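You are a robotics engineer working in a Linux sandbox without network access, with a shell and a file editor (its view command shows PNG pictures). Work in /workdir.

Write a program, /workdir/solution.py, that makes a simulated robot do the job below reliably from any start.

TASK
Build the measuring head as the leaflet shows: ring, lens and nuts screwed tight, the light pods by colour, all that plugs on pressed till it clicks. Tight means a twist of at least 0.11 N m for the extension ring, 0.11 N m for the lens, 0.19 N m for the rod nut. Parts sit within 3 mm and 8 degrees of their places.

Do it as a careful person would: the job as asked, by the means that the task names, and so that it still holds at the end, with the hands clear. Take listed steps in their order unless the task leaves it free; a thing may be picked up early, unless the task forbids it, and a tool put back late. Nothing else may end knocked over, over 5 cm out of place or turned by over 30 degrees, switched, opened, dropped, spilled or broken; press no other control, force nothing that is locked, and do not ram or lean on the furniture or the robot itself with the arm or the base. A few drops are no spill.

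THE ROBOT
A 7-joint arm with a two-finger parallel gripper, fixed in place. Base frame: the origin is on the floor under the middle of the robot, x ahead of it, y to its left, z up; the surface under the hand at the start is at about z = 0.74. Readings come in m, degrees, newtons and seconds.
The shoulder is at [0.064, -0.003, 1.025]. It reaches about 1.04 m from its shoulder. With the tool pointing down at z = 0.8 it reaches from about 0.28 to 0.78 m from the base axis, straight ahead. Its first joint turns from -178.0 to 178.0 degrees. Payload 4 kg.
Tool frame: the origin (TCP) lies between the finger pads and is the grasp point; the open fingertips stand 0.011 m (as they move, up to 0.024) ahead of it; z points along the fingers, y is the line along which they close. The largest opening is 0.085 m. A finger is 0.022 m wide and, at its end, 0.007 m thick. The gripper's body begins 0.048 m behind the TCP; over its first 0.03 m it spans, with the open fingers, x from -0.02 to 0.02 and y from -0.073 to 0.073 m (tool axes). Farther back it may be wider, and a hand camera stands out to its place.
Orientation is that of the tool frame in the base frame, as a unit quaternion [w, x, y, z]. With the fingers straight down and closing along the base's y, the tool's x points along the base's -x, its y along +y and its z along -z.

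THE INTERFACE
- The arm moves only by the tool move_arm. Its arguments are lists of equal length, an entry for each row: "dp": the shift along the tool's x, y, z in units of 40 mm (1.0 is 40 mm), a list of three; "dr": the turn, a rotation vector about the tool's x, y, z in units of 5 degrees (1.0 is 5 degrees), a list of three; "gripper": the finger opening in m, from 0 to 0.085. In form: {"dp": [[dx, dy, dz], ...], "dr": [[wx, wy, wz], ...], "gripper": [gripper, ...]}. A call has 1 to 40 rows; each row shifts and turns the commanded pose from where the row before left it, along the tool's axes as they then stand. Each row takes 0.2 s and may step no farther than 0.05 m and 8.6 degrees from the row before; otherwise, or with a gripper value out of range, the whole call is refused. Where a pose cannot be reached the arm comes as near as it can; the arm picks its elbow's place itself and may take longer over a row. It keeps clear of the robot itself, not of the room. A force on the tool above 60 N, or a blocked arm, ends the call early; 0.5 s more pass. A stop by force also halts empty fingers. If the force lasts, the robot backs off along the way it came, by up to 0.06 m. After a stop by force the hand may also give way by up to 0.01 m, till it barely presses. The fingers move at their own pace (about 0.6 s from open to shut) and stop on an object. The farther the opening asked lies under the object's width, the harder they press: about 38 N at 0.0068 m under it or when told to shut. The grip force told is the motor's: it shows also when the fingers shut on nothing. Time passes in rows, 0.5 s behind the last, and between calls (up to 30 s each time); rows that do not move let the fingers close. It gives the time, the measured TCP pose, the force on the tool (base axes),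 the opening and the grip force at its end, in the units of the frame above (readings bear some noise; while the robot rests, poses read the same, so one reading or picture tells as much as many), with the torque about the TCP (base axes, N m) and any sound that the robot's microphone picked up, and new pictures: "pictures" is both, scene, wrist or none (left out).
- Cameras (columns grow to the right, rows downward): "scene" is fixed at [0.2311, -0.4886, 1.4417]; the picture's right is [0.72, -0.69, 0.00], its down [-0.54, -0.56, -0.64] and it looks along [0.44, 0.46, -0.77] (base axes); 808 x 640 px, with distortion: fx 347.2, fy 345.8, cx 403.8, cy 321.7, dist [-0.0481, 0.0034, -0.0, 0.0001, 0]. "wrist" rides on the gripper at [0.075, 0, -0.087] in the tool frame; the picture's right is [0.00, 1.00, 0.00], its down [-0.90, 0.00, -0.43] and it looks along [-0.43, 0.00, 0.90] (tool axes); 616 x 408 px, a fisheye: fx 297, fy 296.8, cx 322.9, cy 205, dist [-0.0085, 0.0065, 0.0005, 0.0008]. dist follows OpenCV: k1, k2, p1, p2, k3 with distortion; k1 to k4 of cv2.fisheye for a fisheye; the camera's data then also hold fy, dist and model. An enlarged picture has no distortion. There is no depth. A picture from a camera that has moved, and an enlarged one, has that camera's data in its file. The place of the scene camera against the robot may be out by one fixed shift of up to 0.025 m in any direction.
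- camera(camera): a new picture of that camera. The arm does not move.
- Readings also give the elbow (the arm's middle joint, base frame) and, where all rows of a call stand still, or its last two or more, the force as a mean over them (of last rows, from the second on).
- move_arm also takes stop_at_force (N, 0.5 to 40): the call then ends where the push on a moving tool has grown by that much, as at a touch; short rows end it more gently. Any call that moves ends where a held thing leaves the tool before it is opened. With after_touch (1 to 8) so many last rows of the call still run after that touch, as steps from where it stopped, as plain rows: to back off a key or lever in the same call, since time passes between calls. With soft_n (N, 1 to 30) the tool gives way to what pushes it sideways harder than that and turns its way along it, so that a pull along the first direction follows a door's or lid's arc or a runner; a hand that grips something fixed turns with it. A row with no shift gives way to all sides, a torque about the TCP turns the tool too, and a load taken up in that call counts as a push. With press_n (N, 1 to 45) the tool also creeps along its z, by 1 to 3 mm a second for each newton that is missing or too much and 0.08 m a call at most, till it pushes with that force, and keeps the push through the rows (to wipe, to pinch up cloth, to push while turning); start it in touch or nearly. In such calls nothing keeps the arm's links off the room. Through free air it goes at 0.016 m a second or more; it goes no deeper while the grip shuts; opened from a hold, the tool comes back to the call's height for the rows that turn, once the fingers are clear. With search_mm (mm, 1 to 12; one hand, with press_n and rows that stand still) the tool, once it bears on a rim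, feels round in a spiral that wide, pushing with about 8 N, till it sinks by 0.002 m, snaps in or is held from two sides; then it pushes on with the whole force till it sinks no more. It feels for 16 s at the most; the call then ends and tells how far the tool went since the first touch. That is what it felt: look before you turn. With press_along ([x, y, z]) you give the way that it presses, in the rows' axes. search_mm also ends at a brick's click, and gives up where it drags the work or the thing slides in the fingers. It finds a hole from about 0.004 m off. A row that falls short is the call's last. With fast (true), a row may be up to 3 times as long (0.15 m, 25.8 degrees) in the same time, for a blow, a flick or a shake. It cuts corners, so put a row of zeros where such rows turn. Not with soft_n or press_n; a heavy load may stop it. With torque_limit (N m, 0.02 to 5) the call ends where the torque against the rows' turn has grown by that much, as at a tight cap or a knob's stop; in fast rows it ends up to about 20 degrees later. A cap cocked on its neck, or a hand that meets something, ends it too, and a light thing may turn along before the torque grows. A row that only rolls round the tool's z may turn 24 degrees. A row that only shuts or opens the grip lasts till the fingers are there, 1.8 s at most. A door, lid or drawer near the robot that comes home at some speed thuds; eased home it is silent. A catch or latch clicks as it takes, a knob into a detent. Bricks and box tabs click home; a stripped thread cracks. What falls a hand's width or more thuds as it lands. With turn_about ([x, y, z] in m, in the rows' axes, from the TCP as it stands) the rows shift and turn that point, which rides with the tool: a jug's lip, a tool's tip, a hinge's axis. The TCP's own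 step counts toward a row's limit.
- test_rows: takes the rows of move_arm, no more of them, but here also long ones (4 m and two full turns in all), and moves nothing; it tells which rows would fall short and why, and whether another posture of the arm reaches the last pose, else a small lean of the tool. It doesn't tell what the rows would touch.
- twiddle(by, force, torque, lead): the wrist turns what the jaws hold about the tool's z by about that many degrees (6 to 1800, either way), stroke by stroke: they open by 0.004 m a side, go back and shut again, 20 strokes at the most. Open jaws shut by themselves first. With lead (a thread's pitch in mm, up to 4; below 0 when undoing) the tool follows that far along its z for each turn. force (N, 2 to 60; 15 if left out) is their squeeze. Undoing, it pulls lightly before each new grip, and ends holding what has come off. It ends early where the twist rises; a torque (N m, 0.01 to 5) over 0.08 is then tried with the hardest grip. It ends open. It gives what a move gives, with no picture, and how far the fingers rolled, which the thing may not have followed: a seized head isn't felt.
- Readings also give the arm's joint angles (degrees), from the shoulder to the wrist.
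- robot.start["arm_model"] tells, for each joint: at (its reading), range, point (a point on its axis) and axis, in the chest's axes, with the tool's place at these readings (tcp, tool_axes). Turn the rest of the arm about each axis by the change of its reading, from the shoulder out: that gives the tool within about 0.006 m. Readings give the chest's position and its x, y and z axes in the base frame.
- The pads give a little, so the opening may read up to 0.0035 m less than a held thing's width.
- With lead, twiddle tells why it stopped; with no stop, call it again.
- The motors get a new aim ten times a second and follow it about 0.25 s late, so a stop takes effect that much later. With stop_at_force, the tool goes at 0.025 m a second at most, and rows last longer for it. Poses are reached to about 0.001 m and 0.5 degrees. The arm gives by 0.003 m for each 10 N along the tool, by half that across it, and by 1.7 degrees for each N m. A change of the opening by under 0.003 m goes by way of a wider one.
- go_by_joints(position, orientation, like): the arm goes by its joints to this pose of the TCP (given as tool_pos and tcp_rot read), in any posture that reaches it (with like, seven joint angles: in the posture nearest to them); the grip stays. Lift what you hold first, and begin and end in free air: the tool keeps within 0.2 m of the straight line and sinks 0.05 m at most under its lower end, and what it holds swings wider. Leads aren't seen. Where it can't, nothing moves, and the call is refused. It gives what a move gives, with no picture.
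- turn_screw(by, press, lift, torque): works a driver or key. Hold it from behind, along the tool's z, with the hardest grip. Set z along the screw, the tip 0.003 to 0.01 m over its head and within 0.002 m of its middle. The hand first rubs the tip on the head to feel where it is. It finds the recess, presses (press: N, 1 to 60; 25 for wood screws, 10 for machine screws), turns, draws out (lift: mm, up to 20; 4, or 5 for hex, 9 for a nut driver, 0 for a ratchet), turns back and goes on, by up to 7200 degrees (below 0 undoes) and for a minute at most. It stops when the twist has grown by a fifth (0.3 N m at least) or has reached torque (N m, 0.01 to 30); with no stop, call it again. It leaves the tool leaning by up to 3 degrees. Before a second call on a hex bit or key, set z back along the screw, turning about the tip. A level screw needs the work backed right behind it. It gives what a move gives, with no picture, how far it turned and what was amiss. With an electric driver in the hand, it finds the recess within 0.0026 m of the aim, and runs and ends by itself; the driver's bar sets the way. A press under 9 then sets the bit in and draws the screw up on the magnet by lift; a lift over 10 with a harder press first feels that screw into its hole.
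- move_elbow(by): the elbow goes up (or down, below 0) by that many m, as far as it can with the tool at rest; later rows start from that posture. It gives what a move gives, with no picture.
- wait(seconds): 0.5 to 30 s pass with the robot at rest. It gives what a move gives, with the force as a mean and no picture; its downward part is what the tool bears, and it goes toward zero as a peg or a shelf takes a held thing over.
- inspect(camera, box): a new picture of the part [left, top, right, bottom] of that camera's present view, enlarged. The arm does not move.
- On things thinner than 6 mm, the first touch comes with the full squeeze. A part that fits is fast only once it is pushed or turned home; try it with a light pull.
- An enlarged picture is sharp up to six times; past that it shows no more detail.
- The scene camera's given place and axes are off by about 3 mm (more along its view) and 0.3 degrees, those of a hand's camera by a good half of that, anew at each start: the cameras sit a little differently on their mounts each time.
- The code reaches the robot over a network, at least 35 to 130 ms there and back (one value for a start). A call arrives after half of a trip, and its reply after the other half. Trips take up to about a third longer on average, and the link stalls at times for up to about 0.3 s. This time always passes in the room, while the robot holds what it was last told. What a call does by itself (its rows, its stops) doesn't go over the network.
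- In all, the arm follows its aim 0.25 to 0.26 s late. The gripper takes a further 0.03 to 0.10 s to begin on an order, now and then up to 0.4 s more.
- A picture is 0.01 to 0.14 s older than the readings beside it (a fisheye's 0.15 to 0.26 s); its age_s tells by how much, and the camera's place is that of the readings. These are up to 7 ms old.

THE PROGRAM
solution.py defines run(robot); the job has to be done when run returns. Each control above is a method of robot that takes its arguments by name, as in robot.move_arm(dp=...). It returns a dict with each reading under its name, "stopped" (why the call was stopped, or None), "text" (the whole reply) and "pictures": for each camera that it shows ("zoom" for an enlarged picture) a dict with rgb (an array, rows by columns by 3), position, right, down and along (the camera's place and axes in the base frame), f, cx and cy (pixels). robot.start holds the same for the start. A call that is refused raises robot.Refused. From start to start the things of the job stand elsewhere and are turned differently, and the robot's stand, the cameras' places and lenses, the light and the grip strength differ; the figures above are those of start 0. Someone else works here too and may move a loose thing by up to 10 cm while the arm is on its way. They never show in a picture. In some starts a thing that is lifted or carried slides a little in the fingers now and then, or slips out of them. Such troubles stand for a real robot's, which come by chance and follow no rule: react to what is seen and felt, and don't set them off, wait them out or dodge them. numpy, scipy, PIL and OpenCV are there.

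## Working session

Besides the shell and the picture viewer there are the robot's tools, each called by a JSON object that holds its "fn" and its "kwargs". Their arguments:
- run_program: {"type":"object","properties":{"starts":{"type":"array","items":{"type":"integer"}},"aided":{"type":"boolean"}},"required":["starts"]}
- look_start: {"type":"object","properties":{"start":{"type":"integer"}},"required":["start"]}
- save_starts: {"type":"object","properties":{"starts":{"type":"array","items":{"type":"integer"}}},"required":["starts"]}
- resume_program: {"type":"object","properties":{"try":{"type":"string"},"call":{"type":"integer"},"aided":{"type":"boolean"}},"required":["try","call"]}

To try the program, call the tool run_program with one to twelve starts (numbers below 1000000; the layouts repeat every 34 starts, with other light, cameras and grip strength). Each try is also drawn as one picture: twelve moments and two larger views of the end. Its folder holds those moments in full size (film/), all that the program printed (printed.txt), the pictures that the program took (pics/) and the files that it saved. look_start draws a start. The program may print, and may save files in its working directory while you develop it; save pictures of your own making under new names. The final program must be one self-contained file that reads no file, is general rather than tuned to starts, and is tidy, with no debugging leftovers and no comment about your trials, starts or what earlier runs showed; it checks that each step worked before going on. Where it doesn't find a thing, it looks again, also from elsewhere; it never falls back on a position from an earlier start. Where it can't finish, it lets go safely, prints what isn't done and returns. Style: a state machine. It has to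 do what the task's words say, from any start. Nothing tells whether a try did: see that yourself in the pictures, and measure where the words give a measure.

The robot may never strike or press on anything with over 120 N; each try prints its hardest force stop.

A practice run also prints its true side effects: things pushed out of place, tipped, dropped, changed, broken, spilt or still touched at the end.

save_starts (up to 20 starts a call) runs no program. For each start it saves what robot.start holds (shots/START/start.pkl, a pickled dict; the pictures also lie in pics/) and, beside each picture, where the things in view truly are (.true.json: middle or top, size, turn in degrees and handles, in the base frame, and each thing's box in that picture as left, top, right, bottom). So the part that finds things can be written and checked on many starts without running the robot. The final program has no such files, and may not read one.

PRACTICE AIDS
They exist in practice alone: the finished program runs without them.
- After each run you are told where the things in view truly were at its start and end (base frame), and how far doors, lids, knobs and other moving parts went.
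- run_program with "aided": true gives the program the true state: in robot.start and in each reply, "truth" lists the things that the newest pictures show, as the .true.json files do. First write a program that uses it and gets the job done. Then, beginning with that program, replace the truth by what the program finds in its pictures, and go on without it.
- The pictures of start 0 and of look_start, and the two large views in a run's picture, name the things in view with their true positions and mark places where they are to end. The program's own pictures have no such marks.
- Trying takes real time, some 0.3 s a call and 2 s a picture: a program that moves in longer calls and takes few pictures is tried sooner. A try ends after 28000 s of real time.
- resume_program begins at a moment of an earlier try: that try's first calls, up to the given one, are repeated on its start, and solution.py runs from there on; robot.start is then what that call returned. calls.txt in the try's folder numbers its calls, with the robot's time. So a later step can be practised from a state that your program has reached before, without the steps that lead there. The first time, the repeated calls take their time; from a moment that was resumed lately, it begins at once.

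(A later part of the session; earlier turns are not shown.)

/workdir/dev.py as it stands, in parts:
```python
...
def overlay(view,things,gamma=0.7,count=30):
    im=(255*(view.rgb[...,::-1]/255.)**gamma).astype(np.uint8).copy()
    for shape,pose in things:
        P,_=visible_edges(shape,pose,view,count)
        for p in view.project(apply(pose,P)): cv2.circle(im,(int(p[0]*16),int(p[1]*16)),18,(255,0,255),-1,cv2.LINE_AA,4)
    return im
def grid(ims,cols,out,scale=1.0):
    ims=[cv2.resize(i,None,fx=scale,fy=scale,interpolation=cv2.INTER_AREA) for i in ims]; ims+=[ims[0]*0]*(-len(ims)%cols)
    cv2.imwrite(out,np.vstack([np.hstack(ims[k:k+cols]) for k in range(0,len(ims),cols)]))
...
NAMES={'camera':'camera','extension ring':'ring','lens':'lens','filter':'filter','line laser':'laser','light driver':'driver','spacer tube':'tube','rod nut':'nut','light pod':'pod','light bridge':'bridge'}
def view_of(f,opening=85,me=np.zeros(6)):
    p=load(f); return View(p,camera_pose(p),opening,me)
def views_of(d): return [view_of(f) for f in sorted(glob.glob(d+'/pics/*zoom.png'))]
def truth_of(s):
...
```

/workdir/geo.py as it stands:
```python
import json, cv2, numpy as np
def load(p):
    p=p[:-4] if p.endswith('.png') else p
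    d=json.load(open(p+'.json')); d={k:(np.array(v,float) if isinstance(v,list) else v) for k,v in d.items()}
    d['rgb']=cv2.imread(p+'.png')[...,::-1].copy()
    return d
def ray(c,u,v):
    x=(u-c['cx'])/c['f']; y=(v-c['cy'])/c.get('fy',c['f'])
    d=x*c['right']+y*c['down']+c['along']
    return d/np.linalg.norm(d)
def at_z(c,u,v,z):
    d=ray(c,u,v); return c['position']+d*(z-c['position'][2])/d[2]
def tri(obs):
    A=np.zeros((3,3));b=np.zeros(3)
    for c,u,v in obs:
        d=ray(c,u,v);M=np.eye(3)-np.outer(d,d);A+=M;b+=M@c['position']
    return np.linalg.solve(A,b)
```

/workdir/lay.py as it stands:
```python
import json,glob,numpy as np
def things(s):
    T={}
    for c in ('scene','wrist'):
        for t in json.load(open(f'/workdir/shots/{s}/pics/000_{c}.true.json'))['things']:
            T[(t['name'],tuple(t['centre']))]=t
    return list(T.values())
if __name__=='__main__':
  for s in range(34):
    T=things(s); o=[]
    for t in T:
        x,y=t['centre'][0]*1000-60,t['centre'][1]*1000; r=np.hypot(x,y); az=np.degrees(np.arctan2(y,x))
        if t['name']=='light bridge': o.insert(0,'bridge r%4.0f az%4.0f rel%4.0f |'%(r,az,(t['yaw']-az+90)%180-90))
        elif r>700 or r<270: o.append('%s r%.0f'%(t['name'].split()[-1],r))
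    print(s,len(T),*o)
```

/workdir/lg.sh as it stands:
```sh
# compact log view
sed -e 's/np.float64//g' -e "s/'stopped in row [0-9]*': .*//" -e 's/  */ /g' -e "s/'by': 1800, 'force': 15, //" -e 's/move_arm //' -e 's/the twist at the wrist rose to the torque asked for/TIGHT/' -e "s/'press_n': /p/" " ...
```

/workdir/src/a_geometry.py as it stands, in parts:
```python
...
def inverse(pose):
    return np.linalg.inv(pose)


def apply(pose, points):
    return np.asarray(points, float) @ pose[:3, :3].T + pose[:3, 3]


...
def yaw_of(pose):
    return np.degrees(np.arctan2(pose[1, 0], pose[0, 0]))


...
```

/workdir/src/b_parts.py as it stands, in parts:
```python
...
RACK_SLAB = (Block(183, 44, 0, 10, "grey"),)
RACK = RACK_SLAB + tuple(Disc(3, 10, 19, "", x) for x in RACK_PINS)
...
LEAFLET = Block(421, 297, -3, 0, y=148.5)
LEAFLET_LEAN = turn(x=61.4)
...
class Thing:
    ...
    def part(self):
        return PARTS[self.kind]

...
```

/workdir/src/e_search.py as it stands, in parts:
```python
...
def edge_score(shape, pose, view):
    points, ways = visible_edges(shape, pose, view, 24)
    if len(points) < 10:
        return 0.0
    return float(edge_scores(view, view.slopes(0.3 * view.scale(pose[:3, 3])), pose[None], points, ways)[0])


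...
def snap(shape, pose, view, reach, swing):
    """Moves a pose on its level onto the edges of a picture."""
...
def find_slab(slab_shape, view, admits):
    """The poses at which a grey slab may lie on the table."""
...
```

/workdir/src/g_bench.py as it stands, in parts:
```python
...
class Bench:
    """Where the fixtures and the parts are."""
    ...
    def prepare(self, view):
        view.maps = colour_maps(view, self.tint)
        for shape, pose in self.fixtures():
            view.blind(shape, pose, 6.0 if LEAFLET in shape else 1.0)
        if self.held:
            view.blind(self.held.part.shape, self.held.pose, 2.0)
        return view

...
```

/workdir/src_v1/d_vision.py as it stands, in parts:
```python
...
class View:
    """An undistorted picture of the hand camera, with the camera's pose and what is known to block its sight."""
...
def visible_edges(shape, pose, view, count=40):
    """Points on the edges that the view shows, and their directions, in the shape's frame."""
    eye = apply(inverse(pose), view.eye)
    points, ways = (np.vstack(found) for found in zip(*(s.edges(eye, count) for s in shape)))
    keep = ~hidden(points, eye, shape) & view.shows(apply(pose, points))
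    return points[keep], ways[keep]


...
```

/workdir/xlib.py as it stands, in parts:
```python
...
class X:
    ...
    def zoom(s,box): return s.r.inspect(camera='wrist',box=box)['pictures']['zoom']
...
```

```bash
cd /workdir; sh lg.sh runs/021_start70/log.txt 260 | awk '$1>=140 && $1<=275' ; echo; sh lg.sh runs/021_start73/log.txt 230 | awk '$1>=440 && $1<=560'
```

```text
 142 c75 measure_resting pic32 ring moved [-1.78 -0.13] share 0.70 TRUE-EST [ 0.1 -0.1 0. ] tilt 0 yaw 135.0
 150 c81 measure_held pic33 change [ 0.17 0.3 -0.03] turn [-0.02 0.57 0.01] share 0.80 TRUE-EST [0.3 0. 0.5] tilt 1 yaw 120.0
 150 c82 INSERT ring roll-5 tilt0 j[-16, 34, 14, 98, -10, 49, 3] e1
 150 c83 DROP ring at [-0. -0. 76.]
 154 c84 {} off [ 0. -0.3 7.6] F [-0.38, 0.17, 0.04] w 31.7 39.9 {'stopped': 'INJECTED DROP'}
 154 c84 STOPPED in insert INJECTED DROP [ 489.6 -198. 815.9] [-16.7, 38.5, 12.5, 98.9, -11.1, 44.3, 4.4]
 154 c84 RECOVER e1
 156 c86 {} off [ 0.2 0.3 48.3] F [-0.1, 0.6, 0.3] w 0.1 23.7 {'heard': 'pop'}
 156 c86 DROP_OFF e2
 157 c87 {} off [ 0. 0.3 47.7] F [0.53, -0.41, -0.22] w 0.1 23.8 {'stopped': 'stopped in row 2: the held thing left the tool; the commanded pose is now the measured one', 
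 157 c87 SEARCH ring e3
 161 c89 truth pic35 ring [([-0.0, 0.0, 50.0], 0)]
 161 c89 EXAMINE ring e3
 171 c95 tumbled pic38 ring at [-0. 0. 50.] lean 2 share 0.73 TRUE-EST [-0.1 0.2 0.3] tilt 0 yaw 119.0
 178 c97 GRASP ring mount r474 az-25 z812 roll-5 tilt0 e4
 182 c99 measure_resting pic40 ring moved [ 0.19 -0.28] share 0.60 TRUE-EST [-0.3 0.4 0.3] tilt 0 yaw 119.0
 197 c102 twiddle {'by': -1800, 'force': 15, 'torque': 0.5, 'lead': -1.0} F [-0.09, 0.11, -0.15] w 47.4 0.1 {'stopped': 'TIGHT', 'fingers rolled': -11.0, 'strokes': 2}
 211 c103 twiddle {'by': -1800, 'force': 15, 'torque': 0.5, 'lead': -1.0} F [-0.11, -0.07, 0.12] w 47.8 0.0 {'stopped': 'TIGHT', 'fingers rolled': -33.0, 'strokes': 2}
 224 c104 twiddle {'by': -1800, 'force': 15, 'torque': 0.5, 'lead': -1.0} F [0.22, 0.17, -0.01] w 47.6 0.0 {'stopped': 'TIGHT', 'fingers rolled': -11.0, 'strokes': 2}
 238 c105 twiddle {'by': -1800, 'force': 15, 'torque': 0.5, 'lead': -1.0} F [0.02, -0.02, -0.07] w 47.6 0.0 {'stopped': 'TIGHT', 'fingers rolled': -27.0, 'strokes': 2}
 238 c105 SEARCH ring e4
 243 c108 truth pic41 ring [([-0.0, 0.0, 50.0], 0)]
 243 c108 EXAMINE ring e4
 254 c114 tumbled pic44 ring at [ 0. 0. 50.] lean 2 share 0.75 TRUE-EST [-0. 0.4 0.3] tilt 0 yaw 122.0
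 262 c116 GRASP ring mount r474 az-25 z812 roll-5 tilt0 e5
 266 c118 measure_resting pic46 ring moved [-0.42 -0.03] share 0.52 TRUE-EST [0.4 0.4 0.3] tilt 0 yaw 122.0

 441 c171 measure_resting pic60 driver moved [0.27 0.02] share 0.71 TRUE-EST [ 0.3 -0.4 0. ] tilt 0 yaw 58.0
 447 c177 DROP driver at [-318. -100. 128.]
 450 c178 {} off [-261.8 187.9 91.7] F [0.17, 0.1, -0.05] w 0.0 34.1 {'stopped': 'INJECTED DROP'}
 450 c178 STOPPED in carry INJECTED DROP [157.1 468.2 868.3] [59.2, 37.4, -29.4, 94.4, 21.1, 53.7, 27.5]
 450 c178 RECOVER e1
 451 c179 SEARCH driver e2
 456 c181 truth pic61 driver [([-352.0, -117.0, 9.0], 0)]
 456 c181 pic61 new [('driver', [-353.0, -117.0, 0.0], 0, 0.64)] gone [] missing ['red pod']
 460 c183 GRASP driver stand r485 az83 z767 roll-34 tilt0 e3
 463 c185 measure_resting pic63 driver moved [-0.88 -1.65] share 0.59 TRUE-EST [1.1 1. 0. ] tilt 0 yaw 48.0
 472 c192 measure_held pic64 change [ 0.31 0.2 -0.23] turn [-0.01 -0.01 0.1 ] share 0.65 TRUE-EST [-0.9 1. -0.2] tilt 1 yaw 100.0
 472 c193 SET_DOWN driver roll9 tilt0 j[74, 40, -26, 94, 22, 51, -9] e3
 479 c196 {p4.0} off [0.3 0.2 0.2] F [0.07, -0.53, 2.52] w 20.0 42.7 
 487 c202 GRASP driver mount r485 az90 z765 roll-80 tilt0 e4
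 491 c204 measure_resting pic68 driver moved [ 0.44 -0.21] share 0.74 TRUE-EST [-0.6 0.9 0. ] tilt 0 yaw 100.0
 502 c212 measure_held pic69 change [ 0.06 0.32 -0.41] turn [-0.02 0.35 0.13] share 0.62 TRUE-EST [ 0.4 -0.2 -0.3] tilt 1 yaw 134.0
 502 c213 INSERT driver roll7 tilt0 j[30, 32, -11, 99, 8, 49, 0] e4
 511 c220 measure_held pic71 change [-11.11 0.01 -15.91] turn [ 0. 42.14 0. ] share 0.04 TRUE-EST [ 7.2 7.7 -16.1] tilt 0 yaw 135.0
 511 c220 RECOVER e4
 517 c224 measure_held pic72 change [ 0.1 0.02 -0.12] turn [-0.05 0.3 0.1 ] share 0.63 TRUE-EST [-0.9 0.5 -0.5] tilt 0 yaw 135.0
 517 c225 INSERT driver roll7 tilt0 j[30, 32, -11, 99, 8, 50, 0] e5
 523 c229 measure_held pic74 change [7.35 0.01 9.08] turn [-0. 8.21 0. ] share 0.02 TRUE-EST [-5.8 -5.3 9.1] tilt 0 yaw 134.0
 523 c229 RECOVER e5
 530 c233 measure_held pic75 change [ 0.09 0. -0.12] turn [-0.03 0.25 0.1 ] share 0.61 TRUE-EST [-0.5 0.2 -0.8] tilt 0 yaw 135.0
 530 c234 INSERT driver roll7 tilt0 j[30, 32, -11, 99, 8, 50, 0] e6
 535 c237 measure_held pic77 change [ 6. 0. 10.66] turn [ -0.01 -22.9 0.01] share 0.05 TRUE-EST [-4.1 -3.7 10.5] tilt 0 yaw 135.0
 535 c237 RECOVER e6
 542 c241 measure_held pic78 change [ 0.01 0.01 -0.02] turn [-0.04 0.14 0.1 ] share 0.61 TRUE-EST [-0.5 0.4 -0.9] tilt 0 yaw 135.0
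 542 c242 INSERT driver roll7 tilt1 j[30, 33, -12, 99, 8, 51, 0] e7
 552 c250 measure_held pic80 change [6.19 0.04 9.96] turn [ -0.01 -21.49 0. ] share 0.04 TRUE-EST [-5.1 -4.6 9.4] tilt 1 yaw 135.0
 552 c250 RECOVER e7
 559 c254 measure_held pic81 change [ 0.04 -0.01 -0.02] turn [0.01 0.05 0.05] share 0.63 TRUE-EST [-0. -0.4 -0.5] tilt 1 yaw 135.0
 559 c255 INSERT driver roll7 tilt1 j[30, 33, -12, 98, 8, 51, 0] e8
```

```bash
cd /workdir; cat > rec.py <<'EOF'
from dev import *
class Run:
    def __init__(s,run):
        s.d=f'/workdir/runs/{run}'; s.R={r['pic']:r for r in pickle.load(open(s.d+'/record.pkl','rb'))}
        s.fs=sorted(glob.glob(s.d+'/pics/*zoom.png'),key=lambda f:int(f.split('/')[-1].split('_')[0]))
    def bench(s,n):
        r=s.R[n]; b=Bench(r['plate'],r['tint']); b.leaflet,b.rack=r['leaflet'],r['rack']
        b.loose=[Thing(*t) for t in r['loose']]; b.mounted=[Thing(*t) for t in r['mounted']]; return b
    def view(s,n):
        r=s.R[n]; return View(load(s.fs[n-1]),r['given'],r['width'],r['me'])
    def img(s,n,g=0.7): return (255*(cv2.resize(cv2.imread(s.fs[n-1]),(616,616))/255.)**g).astype(np.uint8)
    def truth(s,n,name=None):
        r=s.R[n]; return [(NAMES.get(t['name']),np.round(apply(inverse(r['plate']),np.array(t['centre'])*1000),1).tolist(),t['tilt'],t['yaw']) for t in r['truth'] if name is None or NAMES.get(t['name'])==name]
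def show(items,cols=4,scale=0.6,out='/workdir/v/a.png'):
    ims=[]
    for run,n in items:
        im=Run(run).img(n); cv2.putText(im,f'{run[-8:]} {n}',(8,28),0,0.9,(0,255,255),2); ims.append(im)
    grid(ims,cols,out,scale)
EOF
cat > t2.py <<'EOF'
from rec import *
r=Run('021_start70')
for n in (31,33,35,36,44,122): print(n,r.R[n]['state'],r.truth(n,'camera'),r.truth(n,'ring'))
print([t for t in r.R[36]['truth'] if t['name']=='extension ring'])
show([('021_start73',71),('021_start73',69),('021_start70',36),('021_start70',40)],4,0.6)
EOF
OMP_NUM_THREADS=1 python t2.py; sh lg.sh runs/021_start73/log.txt 200 | awk '($1>=70 && $1<=92) || ($1>=150 && $1<=185) || ($1>=735 && $1<=786) || ($1>=1877 && $1<=1920)'
```

```text
31 approach [('camera', [-0.2, 0.1, 27.0], 0, 90.0)] [('ring', [-108.2, -118.9, 8.0], 0, 135.0)]
33 carry [('camera', [-0.2, 0.1, 27.0], 0, 90.0)] [('ring', [-0.2, 0.1, 96.0], 1, 120.0)]
35 search [('camera', [-0.2, 0.1, 28.0], 0, 90.0)] [('ring', [-0.2, 0.1, 50.0], 0, 119.0)]
36 examine [('camera', [-0.2, 0.1, 28.0], 0, 90.0)] [('ring', [-0.2, 0.1, 50.0], 0, 119.0)]
44 examine [('camera', [-0.2, 0.1, 28.0], 0, 89.0)] [('ring', [-0.2, 0.1, 50.0], 0, 122.0)]
122 examine [('camera', [-0.2, 0.1, 28.0], 0, 90.0)] [('ring', [-0.2, 0.1, 50.0], 0, 122.0)]
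[{'name': 'extension ring', 'centre': [0.49, -0.198, 0.79], 'size': [0.032, 0.032, 0.016], 'yaw': 119.0, 'tilt': 0, 'foot_top_z': [0.782, 0.798]}]
 73 c32 measure_resting pic20 laser moved [-0.17 -0.68] share 0.63 TRUE-EST [-1. 1.1 0.1] tilt 90 yaw -145.0
 81 c38 measure_held pic21 change [ 2.88 0.29 -2.74] turn [-0.01 1.67 0.07] share 0.75 TRUE-EST [ 2. -1.1 -2.7] tilt 90 yaw -117.0
 83 c41 measure_held pic23 change [ 0.1 0.04 -0.1 ] turn [0.02 0.05 0.14] share 0.75 TRUE-EST [ 1.5 -1.3 -2.6] tilt 88 yaw -106.0
 83 c42 SET_DOWN laser roll89 tilt12 j[43, 34, -40, 115, 43, 51, 41] e2
 87 c43 {} off [0.3 0.7 3. ] F [0.2, -0.3, -0.2] w 13.4 42.7 {'stopped': "stopped in row 4: the force on the tool changed by as much as was asked; the commanded pose now lies on the row's line, as far
 87 c43 STOPPED in set_down stopped in row 4: the force on the tool changed by as much as was asked; the commanded pose now lies on the row's line, as far along as the tool got [234.5 330.9 768.6] [49
 87 c43 RECOVER e2
 90 c46 DROP laser at [-167. -143. 106.]
 92 c47 {} off [-1.8 0.3 80. ] F [0.28, 0.14, 0.04] w 0.0 34.8 {'stopped': 'INJECTED DROP'}
 92 c47 STOPPED in carry INJECTED DROP [232.4 330.5 845.6] [43.5, 33.5, -40.0, 115.0, 42.8, 51.2, 41.3]
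 92 c47 RECOVER e3
 153 c91 DROP ring at [-0. -0. 74.]
 155 c92 {} off [-0.2 -0. 6.5] F [0.23, -0.42, 0.18] w 31.8 42.8 {'stopped': 'INJECTED DROP'}
 155 c92 STOPPED in insert INJECTED DROP [451.1 312.8 813.7] [29.9, 42.2, -14.1, 92.7, 13.1, 46.9, -4.7]
 155 c92 RECOVER e1
 157 c94 {} off [-1.9 0.4 46.8] F [-0.1, -0.2, -0.8] w 31.8 42.9 {'heard': 'pop'}
 159 c96 measure_held pic36 change [-0.32 0.05 4.14] turn [-0.01 0.48 -0. ] share 0.73 TRUE-EST [-0.1 0.1 0.2] tilt 1 yaw -136.0
 161 c99 measure_held pic38 change [ 0.3 -0.03 -0.34] turn [ 0.03 0.37 -0. ] share 0.87 TRUE-EST [-0.3 0.6 0. ] tilt 0 yaw -136.0
 161 c100 INSERT ring roll6 tilt1 j[28, 38, -17, 89, 13, 55, -4] e3
 164 c101 {} off [-2.1 0.6 9.8] F [0.5, 0.4, -0.2] w 31.8 42.7 {'stopped': "stopped in row 3: the force on the tool changed by as much as was asked; the commanded pose now lies on the row's line, as f
 164 c101 STOPPED in insert stopped in row 3: the force on the tool changed by as much as was asked; the commanded pose now lies on the row's line, as far along as the tool got [449.5 313.7 820.8] [29
 164 c101 RECOVER e3
 168 c105 measure_held pic40 change [ 0.14 0. -0.2 ] turn [ 0.02 0.14 -0. ] share 0.88 TRUE-EST [-0.7 0.5 -0.2] tilt 0 yaw -136.0
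 168 c106 INSERT ring roll6 tilt1 j[29, 39, -16, 88, 12, 55, -4] e4
 172 c109 measure_held pic42 change [ 0.03 0.01 -0.04] turn [0. 0.35 0. ] share 0.85 TRUE-EST [-0.2 0.2 -0.3] tilt 0 yaw -136.0
 174 c110 {p5.0} off [-0.5 0.2 3.5] F [1.78, -1.69, 2.79] w 31.8 42.7 
 736 c371 {} off [-89.5 110.7 314.8] F [-0.09, 0.1, 0.16] w 0.1 34.5 {'stopped': 'INJECTED DROP'}
 736 c371 STOPPED in carry INJECTED DROP [ 293.4 428.5 1108.9] [50.1, 25.5, -20.0, 63.6, 8.7, 91.9, -8.3]
 736 c371 RECOVER e1
 737 c372 SEARCH laser e2
 742 c374 truth pic110 laser [([-250.0, -10.0, 7.0], 90), ([-197.0, -155.0, 7.0], 90)]
 742 c374 pic110 new [('laser', [-238.0, -27.0, 7.0], 90, 0.47)] gone [] missing ['red pod']
 746 c375 {} F [0.8, -0.9, 0.0] w 22.4 0.0 {'out of reach, approached as far as the arm can': 'row 13 (row 13: joint 6 at its end (1 is at the shoulder); short by 0.003 m and 4.0 degrees)'}
 751 c377 GRASP laser lay r526 az67 z767 roll9 tilt0 e3
 754 c379 measure_resting pic112 laser moved [-0.72 0.25] share 0.60 TRUE-EST [ 0. -0.2 0.1] tilt 90 yaw 166.0
 767 c386 measure_held pic113 change [-0.47 0.5 0.78] turn [-0.07 -0.33 -0.13] share 0.66 TRUE-EST [-0.5 0.3 0.8] tilt 90 yaw 68.0
 767 c387 SET_DOWN laser roll-90 tilt0 j[73, 35, 8, 98, -6, 48, -84] e3
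 771 c389 {} off [ 2.7 1.7 17.4] F [-0.2, 0.1, 0.1] w 14.0 42.8 {'stopped': "stopped in row 4: the force on the tool changed by as much as was asked; the commanded pose now lies on the row's line, as 
 771 c389 STOPPED in set_down stopped in row 4: the force on the tool changed by as much as was asked; the commanded pose now lies on the row's line, as far along as the tool got [242.7 443.1 786.3] [
 771 c389 RECOVER e3
 778 c393 measure_held pic115 change [-0.38 0.02 0.51] turn [-0. -0.55 -0.07] share 0.70 TRUE-EST [ 0.5 -0.2 1.5] tilt 90 yaw 68.0
 778 c394 SET_DOWN laser roll-90 tilt0 j[72, 35, 7, 96, -5, 48, -85] e4
 783 c396 {} off [-0.4 -3.1 16.9] F [0.2, 0.7, 1.8] w 14.0 42.9 {'stopped': "stopped in row 4: the force on the tool changed by as much as was asked; the commanded pose now lies on the row's line, as 
 783 c396 STOPPED in set_down stopped in row 4: the force on the tool changed by as much as was asked; the commanded pose now lies on the row's line, as far along as the tool got [239.8 438.2 786.3] [
 783 c396 RECOVER e4
 1877 c882 DROP red pod at [218. -16. 109.]
 1880 c883 {} off [ 178. -177.7 -11.5] F [-0.03, -0.03, 0.19] w 0.0 33.9 {'stopped': 'INJECTED DROP'}
 1880 c883 STOPPED in carry INJECTED DROP [593.6 146.5 848.9] [13.0, 43.6, -3.8, 79.6, 2.9, 56.8, -2.8]
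 1880 c883 RECOVER e1
 1881 c884 SEARCH red pod e2
 1885 c886 truth pic246 red pod [([217.0, -17.0, 7.0], 0), ([32.0, -17.0, 100.0], 0), ([32.0, 17.0, 100.0], 0), ([-33.0, 17.0, 100.0], 0)]
 1885 c886 pic246 new [('red pod', [218.0, -17.0, 0.0], 0, 0.62)] gone [] missing []
 1890 c888 GRASP red pod mount r552 az15 z767 roll-1 tilt0 e3
 1893 c890 measure_resting pic248 red pod moved [-0.02 -0.53] share 0.96 TRUE-EST [-0.5 0.2 -0.8] tilt 0 yaw 47.0
 1902 c895 measure_held pic249 change [-0.07 0.56 -0.68] turn [ 0.31 -0.18 0.01] share 0.85 TRUE-EST [-0.5 0.1 0. ] tilt 2 yaw 77.0
 1905 c898 measure_held pic251 change [ 0.16 -0.01 -0.19] turn [ 0.23 -0.04 0. ] share 0.90 TRUE-EST [-0.3 -0.2 -0.4] tilt 2 yaw 92.0
 1905 c899 SET_DOWN red pod roll-8 tilt0 j[57, 37, -18, 96, 14, 49, -21] e4
 1910 c901 {} off [ 0.4 -1.8 17.7] F [0.2, -1.3, 0.9] w 17.7 43.0 {'stopped': "stopped in row 4: the force on the tool changed by as much as was asked; the commanded pose now lies on the row's line, a
 1910 c901 STOPPED in set_down stopped in row 4: the force on the tool changed by as much as was asked; the commanded pose now lies on the row's line, as far along as the tool got [239.4 438.8 782.9] 
 1910 c901 RECOVER e4
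 1915 c905 measure_held pic253 change [-0.02 -0.09 -0.16] turn [-0.01 -0.32 -0. ] share 0.91 TRUE-EST [-0.8 -0.2 0.1] tilt 0 yaw 92.0
 1915 c906 SET_DOWN red pod roll-8 tilt0 j[57, 37, -17, 97, 15, 48, -21] e5
 1918 c907 {} off [-0.6 -0.9 17.9] F [-0.2, 0.0, 0.8] w 17.7 43.0 {'stopped': "stopped in row 4: the force on the tool changed by as much as was asked; the commanded pose now lies on the row's line, a
 1918 c907 STOPPED in set_down stopped in row 4: the force on the tool changed by as much as was asked; the commanded pose now lies on the row's line, as far along as the tool got [238.5 439.6 783. ] 
 1918 c907 RECOVER e5
```

View /workdir/v/a.png

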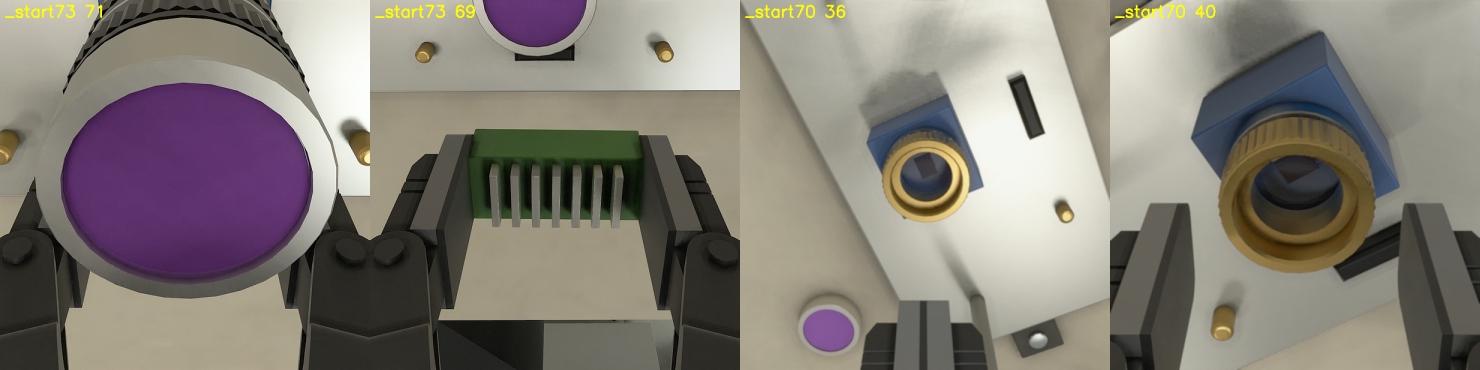

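```bash
cd /workdir; echo 76; grep " new " runs/021_start76/log.txt | head -1 | sed 's/np.float64//g' | cut -c1-1100; grep -E "find_|calibrate" runs/021_start76/log.txt | cut -c1-200;  sh lg.sh runs/021_start76/log.txt 170 | awk '$1>=1090 && $1<=1150'; echo 97;  sh lg.sh runs/021_start97/log.txt 170 | awk '$1>=1425 && $1<=1500'; echo 70; sh lg.sh runs/021_start70/log.txt 170 | awk '$1>=1620 && $1<=1790'
```

```text
76
   48 c28       pic18 new [('bridge', [404.0, 110.0, 0.0], 0, 0.62), ('camera', [102.0, -133.0, 0.0], 0, 0.63), ('lens', [-468.0, -43.0, 0.0], 0, 0.7), ('filter', [-128.0, -158.0, 0.0], 0, 0.67), ('driver', [-406.0, 267.0, 0.0], 0, 0.49), ('nut', [85.0, 74.0, 0.0], 0, 0.65), ('nut', [293.0, 31.0, 0.0], 0, 0.6), ('ring', [-359.0, -190.0, 0.0], 0, 0.57), ('laser', [-35.0, 30.0, 12.0], 0, 0.63), ('laser', [-267.0, -137.0, 0.0], 0, 0.57), ('red pod', [161.0, -113.0, 0.0], 0, 0.6), ('green pod', [173.0, -195.0, 0.0], 0, 0.65), ('blue pod', [305.0, -169.0, 0.0], 0, 0.64), ('white pod', [259.0, -179.0, 0.0], 0, 0.53)] gone [] missing ['tube']
   17 c19       find_plate pic12 0.68
   17 c19       find_leaflet pic12 0.49
   48 c28       calibrate pic18 (array([486.49, 277.38, 740.  ]), np.float64(-44.76), 0.86, array([0.22, 0.7 , 0.64, 0.15, 0.24, 0.01]))
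   48 c28       find_rack pic18 0.51
 1093 c532 measure_held pic147 change [-0.11 0.01 0.17] turn [-0.01 0.15 -0. ] share 0.91 TRUE-EST [1. 0.4 0.6] tilt 0 yaw 12.0
 1095 c533 {p9.144} off [0.1 0.2 7.5] F [-1.68, -0.9, 6.76] w 13.5 37.5 
 1097 c534 {p16.002} off [-0.6 -0.5 -0.3] F [-2.94, -1.85, 12.59] w 13.5 37.9 {'heard': 'snap'}
 1101 c538 measure_seated pic148 off [-0.08 0.14 1.38] share 0.80 TRUE-EST [-0. -0.1 0.2] tilt 0 yaw 11.0
 1104 c540 FORGET pic149 tube 0.1
 1104 c540 FORGET pic149 tube 0.13
 1104 c540 pic149 new [('tube', [-289.0, 28.0, 0.0], 0, 0.28), ('tube', [-195.0, -36.0, 8.0], 90, 0.28)] gone [] missing []
 1109 c542 GRASP tube mount r556 az64 z813 roll-4 tilt0 e2
 1112 c544 measure_resting pic151 tube moved [ 0.05 -1.87] share 0.32 TRUE-EST [ 2.1 5.3 10. ] tilt 0 yaw -58.0
 1112 c544 EXAMINE tube e2
 1124 c550 tumbled pic154 tube at [-296. 29. 64.] lean 161 share 0.17 TRUE-EST [ 8.2 -2.7 -19. ] tilt 0 yaw -58.0
 1124 c550 SEARCH tube e2
 1135 c552 truth pic155 tube [([-333.0, 44.0, 45.0], 0), ([-288.0, 33.0, 45.0], 0)]
 1135 c552 EXAMINE tube e2
 1148 c558 tumbled pic158 tube at [-209. 29. 10.] lean 91 share 0.33 TRUE-EST [-53.2 59.2 35.5] tilt 0 yaw -58.0
 1148 c558 SEARCH tube e2
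97
 1426 c684 GRASP tube mount r667 az67 z823 roll-7 tilt0 e1
 1429 c686 measure_resting pic188 tube moved [-0.3 -0.18] share 0.78 TRUE-EST [ 0.3 -0.2 0. ] tilt 0 yaw -69.0
 1436 c691 DROP tube at [-234. 99. 197.]
 1439 c692 {} off [-42.9 171.8 111.2] F [0.06, 0.4, -0.32] w 0.0 22.1 {'stopped': 'INJECTED DROP'}
 1439 c692 STOPPED in carry INJECTED DROP [355.9 548.1 937.3] [59.4, 48.4, -5.2, 52.5, 3.8, 79.2, -7.8]
 1439 c692 RECOVER e1
 1440 c693 SEARCH tube e2
 1443 c695 truth pic189 tube [([-351.0, 138.0, 45.0], 0), ([-202.0, 206.0, 8.0], 90)]
 1443 c695 pic189 new [('tube', [-235.0, 219.0, 8.0], 90, 0.4)] gone [] missing []
 1449 c697 GRASP tube mount r699 az70 z823 roll5 tilt10 e3
 1452 c699 measure_resting pic191 tube moved [-0.01 -0.86] share 0.80 TRUE-EST [-0.1 -0.2 0. ] tilt 0 yaw -69.0
 1461 c705 measure_held pic192 change [ 0.29 -0.11 -0.14] turn [0.21 0.25 0.04] share 0.89 TRUE-EST [-0.5 -0.5 -0.4] tilt 0 yaw -99.0
 1461 c706 INSERT tube roll-4 tilt10 j[48, 26, -1, 96, 2, 49, -6] e3
 1465 c710 measure_held pic194 change [ 0.12 -0.01 -0.15] turn [ 0.05 -0.05 0.01] share 0.88 TRUE-EST [ 0.3 -0.4 -0.1] tilt 0 yaw -99.0
 1471 c712 {p4.0} off [0.3 0.4 0.3] F [-0.46, -0.57, 2.01] w 16.1 27.2 
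 1475 c716 measure_seated pic195 off [-0.25 0.09 -1.39] share 0.63 TRUE-EST [0.2 0.7 0. ] tilt 0 yaw -99.0
 1475 c716 SEARCH tube e0
 1482 c719 truth pic196 tube [([-82.0, 9.0, 47.0], 0), ([-202.0, 206.0, 8.0], 90)]
 1482 c719 SEARCH tube e0
 1488 c721 truth pic197 tube [([-82.0, 9.0, 47.0], 0), ([-202.0, 206.0, 8.0], 90)]
 1488 c721 SEARCH tube e0
 1492 c723 truth pic198 tube [([-82.0, 9.0, 47.0], 0), ([-202.0, 206.0, 8.0], 90)]
 1492 c723 SEARCH tube e0
 1495 c725 truth pic199 tube [([-82.0, 9.0, 47.0], 0), ([-202.0, 206.0, 8.0], 90)]
 1495 c725 SEARCH tube e0
 1499 c727 truth pic200 tube [([-82.0, 9.0, 47.0], 0), ([-202.0, 206.0, 8.0], 90)]
 1499 c727 SEARCH tube e0
70
 1621 c570 measure_seated pic184 off [-0.03 0.51 0.19] share 0.70 TRUE-EST [0.2 0.2 0. ] tilt 0 yaw -48.0
 1626 c572 DRAG bridge drag r807 az-41 z769 roll-45 tilt30 e1
 1638 c579 GRASP bridge mount r780 az-39 z764 roll-39 tilt20 e2
 1642 c581 measure_resting pic188 bridge moved [ 0.13 -6.13] share 0.86 TRUE-EST [0.1 0.5 0. ] tilt 0 yaw 100.0
 1648 c586 DROP bridge at [ 69. 56. 146.]
 1654 c587 {} off [ 56.3 -65.9 39.2] F [0.27, 0.02, 0.03] w 0.0 30.1 {'stopped': 'INJECTED DROP'}
 1654 c587 STOPPED in carry INJECTED DROP [ 546.2 -267.1 885.6] [-38.2, 43.6, -7.1, 73.2, -5.6, 66.4, 81.3]
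 1654 c587 RECOVER e2
 1655 c588 SEARCH bridge e3
 1661 c590 truth pic189 bridge [([92.0, 61.0, 22.0], 4)]
 1661 c590 FORGET pic189 white pod 0.17
 1661 c590 pic189 new [('bridge', [88.0, 65.0, 0.0], 0, 0.37)] gone [] missing ['white pod']
 1674 c592 GRASP green pod stand r464 az-51 z767 roll6 tilt0 e4
 1684 c594 measure_resting pic191 green pod moved [-0.66 -0.15] share 0.93 TRUE-EST [-0.3 0.4 -0.8] tilt 0 yaw -112.0
 1690 c599 measure_held pic192 change [-0.51 0.39 -0.16] turn [ 0.1 0. -0.01] share 0.89 TRUE-EST [ 0.5 0. -0.1] tilt 1 yaw -127.0
 1690 c600 SET_DOWN green pod roll-8 tilt0 j[-36, 29, 22, 112, -16, 42, 7] e4
 1696 c602 {p4.0} off [-0.1 0.1 -0.4] F [-0.13, 0.26, 2.27] w 18.1 40.1 
 1710 c608 GRASP nut stand r435 az-38 z768 roll38 tilt0 e5
 1721 c610 measure_resting pic196 nut moved [-0.6 -0.1] share 0.79 TRUE-EST [ 0.5 0.5 -0.2] tilt 0 yaw -114.0
 1728 c615 measure_held pic197 change [-0.16 0.16 -0.07] turn [-0.04 0.04 -0. ] share 0.76 TRUE-EST [0.9 0.1 0.4] tilt 2 yaw -154.0
 1728 c616 SET_DOWN nut roll-1 tilt0 j[-26, 23, 17, 122, -11, 37, 10] e5
 1734 c618 {p4.0} off [ 0.8 -0.6 -0.3] F [-0.06, -0.82, 2.05] w 25.9 39.6 
 1748 c624 GRASP green pod stand r405 az-52 z767 roll7 tilt0 e6
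 1758 c626 measure_resting pic201 green pod moved [ 0.03 -0.48] share 0.90 TRUE-EST [-0.3 0.6 -0.8] tilt 0 yaw -127.0
 1767 c631 measure_held pic202 change [-0.3 0.32 -0.02] turn [-0.02 -0.29 -0.01] share 0.84 TRUE-EST [0.4 0.2 0.5] tilt 0 yaw -62.0
 1767 c632 SET_DOWN green pod roll-2 tilt0 j[21, 37, -1, 95, 1, 48, -3] e6
 1773 c634 {p4.0} off [-0.7 -0.4 -0.5] F [-0.48, -0.12, 2.41] w 17.6 39.7 
 1785 c640 GRASP filter stand r531 az-14 z766 roll-1 tilt0 e7
```

```bash
cd /workdir; cat > t2.py <<'EOF'
from rec import *
ims=[]
for run,n in [('021_start76',149),('021_start76',153),('021_start97',189),('021_start97',196),('021_start70',189),('021_start73',185),('021_start73',201),('021_start73',209)]:
    r=Run(run); v=r.view(n); b=r.bench(n)
    im=cv2.resize(overlay(v,[(RACK,b.rack)]+[(t.part.shape,t.pose) for t in b.loose if t.kind=='tube'],count=12),(616,616)); cv2.putText(im,f'{run[-2:]} {n}',(8,28),0,0.9,(0,255,255),2); ims.append(im)
grid(ims,4,'v/a.png',0.72)
r=Run('021_start76'); print((inverse(r.R[149]['plate'])@r.R[149]['rack'])[:3,3], [ (n,[(inverse(r.R[n]['plate'])@p)[:3,3].round() for k,p in r.R[n]['loose'] if k=='tube']) for n in (19,60,100,149)])
EOF
OMP_NUM_THREADS=1 python t2.py; grep "tube" runs/021_start76/log.txt | grep " new " | sed 's/np.float64//g' | cut -c1-200 | head -8
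```

```text
[-115.41  219.98    0.  ] [(19, []), (60, [array([-199.,  -36.,    8.]), array([-359.,   38.,    8.])]), (100, [array([-287.,   36.,    0.])]), (149, [array([-284.,   38.,    0.]), array([-361.,   34.,    8.])])]
   48 c28       pic18 new [('bridge', [404.0, 110.0, 0.0], 0, 0.62), ('camera', [102.0, -133.0, 0.0], 0, 0.63), ('lens', [-468.0, -43.0, 0.0], 0, 0.7), ('filter', [-128.0, -158.0, 0.0], 0, 0.67), ('dr
   93 c40       pic22 new [('tube', [-197.0, -38.0, 8.0], 90, 0.28)] gone [] missing ['tube']
  131 c60       pic26 new [('camera', [33.0, -175.0, 0.0], 0, 0.57)] gone [] missing ['tube']
  231 c130      pic46 new [('tube', [-358.0, 35.0, 8.0], 90, 0.3)] gone [] missing []
  393 c178      pic56 new [('lens', [-402.0, -130.0, 0.0], 0, 0.54)] gone [] missing ['tube']
  401 c180      pic57 new [('tube', [-359.0, 38.0, 8.0], 90, 0.26)] gone [] missing []
  540 c215      pic65 new [('filter', [-128.0, -158.0, 0.0], 0, 0.57)] gone [] missing ['tube']
  591 c248      pic75 new [('tube', [-288.0, 39.0, 0.0], 0, 0.26)] gone [] missing ['tube']
```

View /workdir/v/a.png

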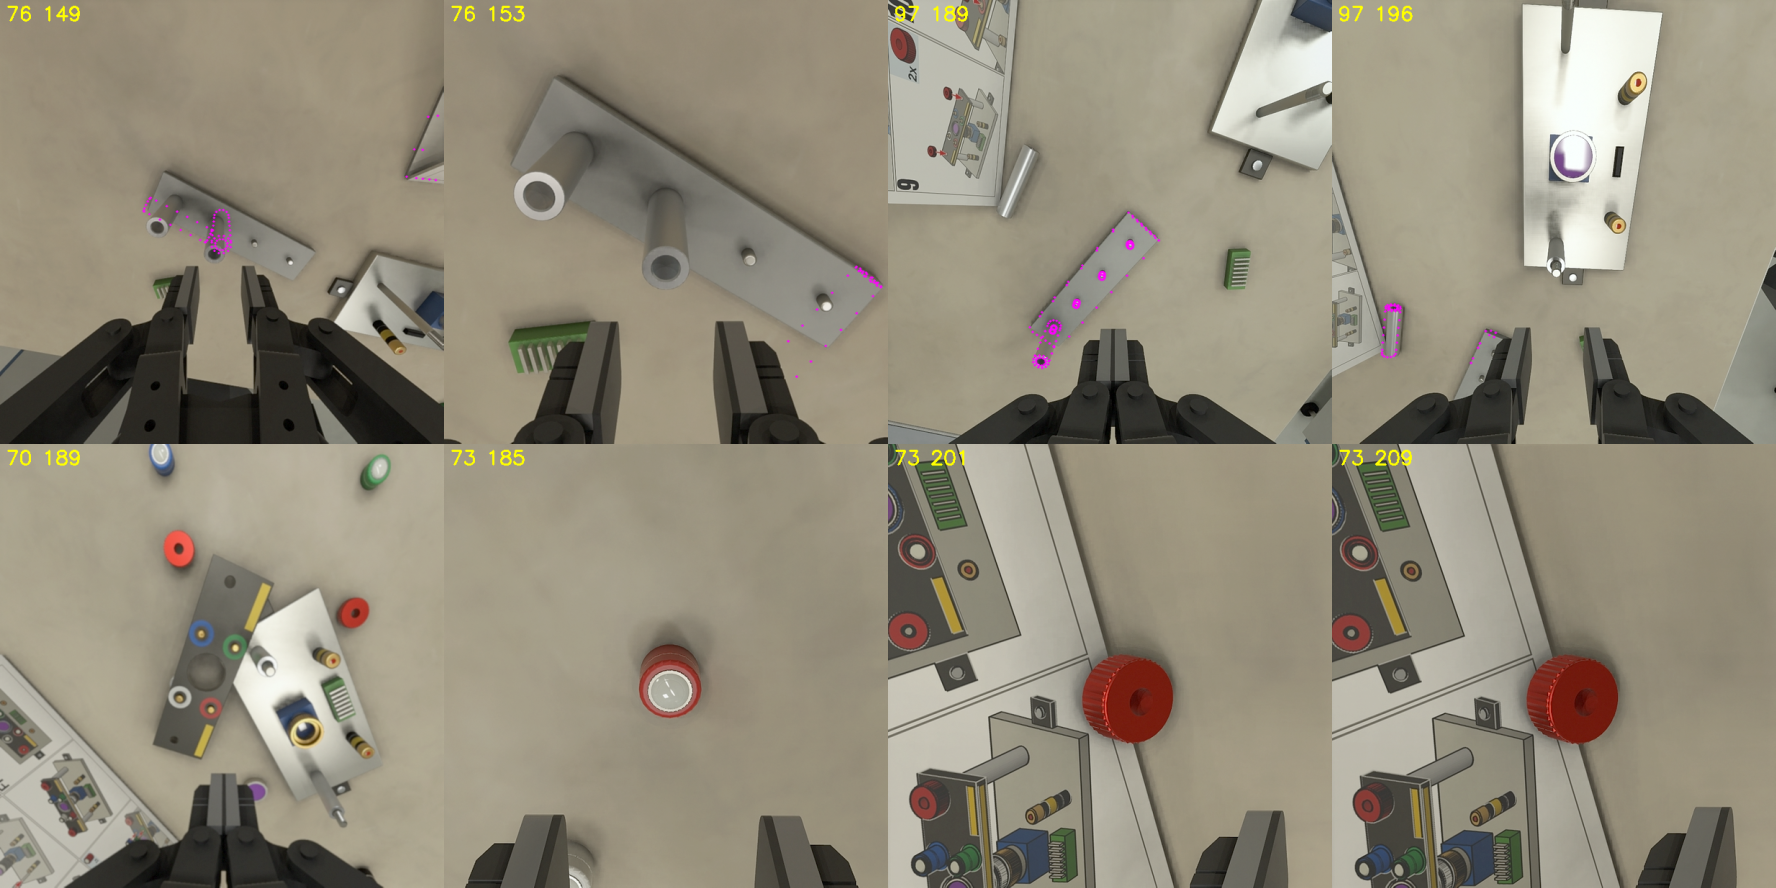

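```bash
cd /workdir; sh lg.sh runs/021_start97/log.txt 185 | awk '$1>=111 && $1<=560' | grep -v -E "SET_DOWN|\{p4" | head -48; cat > t3.py <<'EOF'
from rec import *
r=Run('021_start76'); b=r.bench(19); me=r.R[19]['me']
views=[view_of(f,85,me) for f in r.fs[:12]]; b.rack=None
for v in views: b.prepare(v)
print('leaflet',(inverse(b.plate)@b.leaflet)[:3,3],yaw_of(inverse(b.plate)@b.leaflet))
ims=[]
for i,view in enumerate(views):
    for score,pose in find_slab(RACK_SLAB,view,b.admits):
        pose=snap(RACK_SLAB,snap(RACK_SLAB,pose,view,12,7),view,3,2)
        print(i,(inverse(b.plate)@pose)[:3,3],'col %.2f edge %.2f'%(score,edge_score(RACK_SLAB,pose,view)),len(visible_edges(RACK_SLAB,pose,view,24)[0]))
        ims.append(cv2.resize(overlay(view,[(RACK,pose),((LEAFLET,),b.leaflet@LEAFLET_LEAN)],count=24),(616,616)))
grid(ims[:8],4,'v/a.png',0.7)
EOF
OMP_NUM_THREADS=1 python t3.py
```

```text
 111 c67 DROP ring at [-122. -102. 117.]
 114 c68 {} off [-158.4 13.4 49. ] F [0.15, 0.19, 0.31] w 0.0 18.5 {'stopped': 'INJECTED DROP'}
 114 c68 STOPPED in carry INJECTED DROP [292.9 326.3 857.4] [73.1, 28.0, 26.0, 111.9, -17.3, 43.7, 22.8]
 114 c68 RECOVER e1
 115 c69 SEARCH ring e2
 119 c71 truth pic27 ring [([-137.0, -85.0, 8.0], 180)]
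 119 c71 pic27 new [('ring', [-136.0, -86.0, 0.0], 0, 0.6)] gone [] missing []
 123 c73 GRASP ring mount r423 az56 z770 roll-26 tilt0 e3
 127 c75 measure_resting pic29 ring moved [ 0.8 -0.64] share 0.49 TRUE-EST [-2.6 -1.2 0. ] tilt 180 yaw -77.0
 127 c75 EXAMINE ring e3
 139 c82 tumbled pic32 ring at [-137. -85. 3.] lean 3 share 0.67 TRUE-EST [0.1 0.1 4.6] tilt 180 yaw -77.0
 148 c84 GRASP ring mount r420 az56 z766 roll-56 tilt0 e4
 152 c87 measure_resting pic34 ring moved [-0.69 0.53] share 0.49 TRUE-EST [-0.2 0. 4.6] tilt 180 yaw -77.0
 168 c100 measure_held pic35 change [-0.2 0.04 -0.88] turn [-0.06 -1. 0. ] share 0.73 TRUE-EST [ 0.4 -0.2 4.3] tilt 178 yaw -32.0
 168 c101 INSERT ring roll6 tilt2 j[55, 40, 27, 90, -20, 57, 23] e4
 177 c109 measure_held pic37 change [ 0.1 -0.02 -0.12] turn [-0.04 -0.07 -0. ] share 0.75 TRUE-EST [-0.3 -0.6 3.5] tilt 179 yaw -32.0
 180 c110 {p5.0} off [0.7 0.2 0.5] F [-0.41, -0.59, 3.24] w 31.2 27.1 
 244 c111 twiddle {'torque': 0.2, 'lead': 1.0} off [ 2.6 -0.3 1.1] F [0.15, -0.21, -0.05] w 47.7 0.1 {'fingers rolled': 930.0, 'strokes': 6}
 304 c112 twiddle {'torque': 0.2, 'lead': 1.0} off [ 0.5 -1.3 1. ] F [-0.05, 0.06, 0.16] w 47.7 0.1 {'fingers rolled': 720.0, 'strokes': 5}
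 362 c113 twiddle {'torque': 0.15, 'lead': 1.0} off [ 0.7 -1.1 1.5] F [0.09, 0.19, 0.19] w 47.3 0.1 {'fingers rolled': 720.0, 'strokes': 5}
 364 c115 measure_seated pic38 off [ 0.08 0.12 -1.61] share 0.26 TRUE-EST [4.8 0.2 4. ] tilt 180 yaw 119.0
 364 c115 SEARCH ring e4
 369 c117 truth pic39 ring [([3.0, 4.0, 50.0], 180)]
 369 c117 EXAMINE ring e4
 379 c123 tumbled pic42 ring at [ 3. 3. 50.] lean 178 share 0.69 TRUE-EST [0.2 0.5 0.3] tilt 180 yaw 119.0
 389 c125 GRASP ring lay r500 az39 z809 roll-69 tilt45 e5
 394 c128 measure_resting pic44 ring moved [-0.62 0.26] share 0.78 TRUE-EST [-0.2 0.7 0.3] tilt 180 yaw 119.0
 413 c140 measure_held pic45 change [-0.01 -0.07 -0.16] turn [-0.02 -0.08 -0.03] share 0.78 TRUE-EST [-0.5 0.3 0.2] tilt 89 yaw -117.0
 431 c149 GRASP ring lay r486 az64 z775 roll-90 tilt0 e6
 434 c151 measure_resting pic49 ring moved [-1.09 -0.67] share 0.80 TRUE-EST [ 0.5 -0.6 0.3] tilt 90 yaw -115.0
 444 c159 measure_held pic50 change [ 0.13 -0.05 -0.16] turn [0. 0.05 0.09] share 0.66 TRUE-EST [-0. 0.1 0.2] tilt 90 yaw -116.0
 456 c168 GRASP ring lay r489 az65 z775 roll-90 tilt0 e7
 459 c170 measure_resting pic54 ring moved [-0.53 0.07] share 0.81 TRUE-EST [-0.1 0.7 0.3] tilt 90 yaw -116.0
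 468 c178 measure_held pic55 change [-0. -0.04 0.07] turn [ 0. 0.19 -0.07] share 0.70 TRUE-EST [-0.3 0.5 0.3] tilt 90 yaw -115.0
 480 c187 GRASP ring lay r488 az64 z775 roll-90 tilt0 e8
 484 c189 measure_resting pic59 ring moved [-0.7 -0.45] share 0.69 TRUE-EST [ 0.3 -0. 0.3] tilt 90 yaw -115.0
 492 c196 measure_held pic60 change [0.47 0. 0.49] turn [-0. -0.22 0.17] share 0.67 TRUE-EST [ 0. 0.6 -0.4] tilt 90 yaw -115.0
 515 c206 GRASP ring lay r485 az65 z775 roll-90 tilt0 e9
 518 c208 measure_resting pic64 ring moved [ 1.07 -0.26] share 0.81 TRUE-EST [ 0.2 -0.1 -0.7] tilt 90 yaw -116.0
 525 c214 measure_held pic65 change [-0.21 -0.03 0.19] turn [ 0. 0.08 -0.01] share 0.72 TRUE-EST [-0.3 -0.2 -0.2] tilt 90 yaw -117.0
 537 c223 GRASP ring lay r485 az65 z775 roll-90 tilt0 e10
 540 c225 measure_resting pic69 ring moved [0.13 1.62] share 0.48 TRUE-EST [-0.9 -0.7 -0.7] tilt 90 yaw -115.0
 551 c234 measure_held pic70 change [ 0.16 -0.1 0.32] turn [ 0.01 -0.06 -0.31] share 0.69 TRUE-EST [-0.1 0.3 -0.1] tilt 90 yaw -116.0
leaflet [ 85.42 157.98   0.  ] 9.983767791978265
0 [-263.98   28.83    0.  ] col 0.91 edge 0.50 81
1 [-269.78   29.28    0.  ] col 0.91 edge 0.46 79
2 [-268.02   29.48    0.  ] col 0.90 edge 0.44 67
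2 [-295.95   36.07    0.  ] col 0.81 edge 0.32 60
3 [-258.99   26.72    0.  ] col 0.91 edge 0.42 68
3 [-114.97  221.35    0.  ] col 0.83 edge 0.63 38
```

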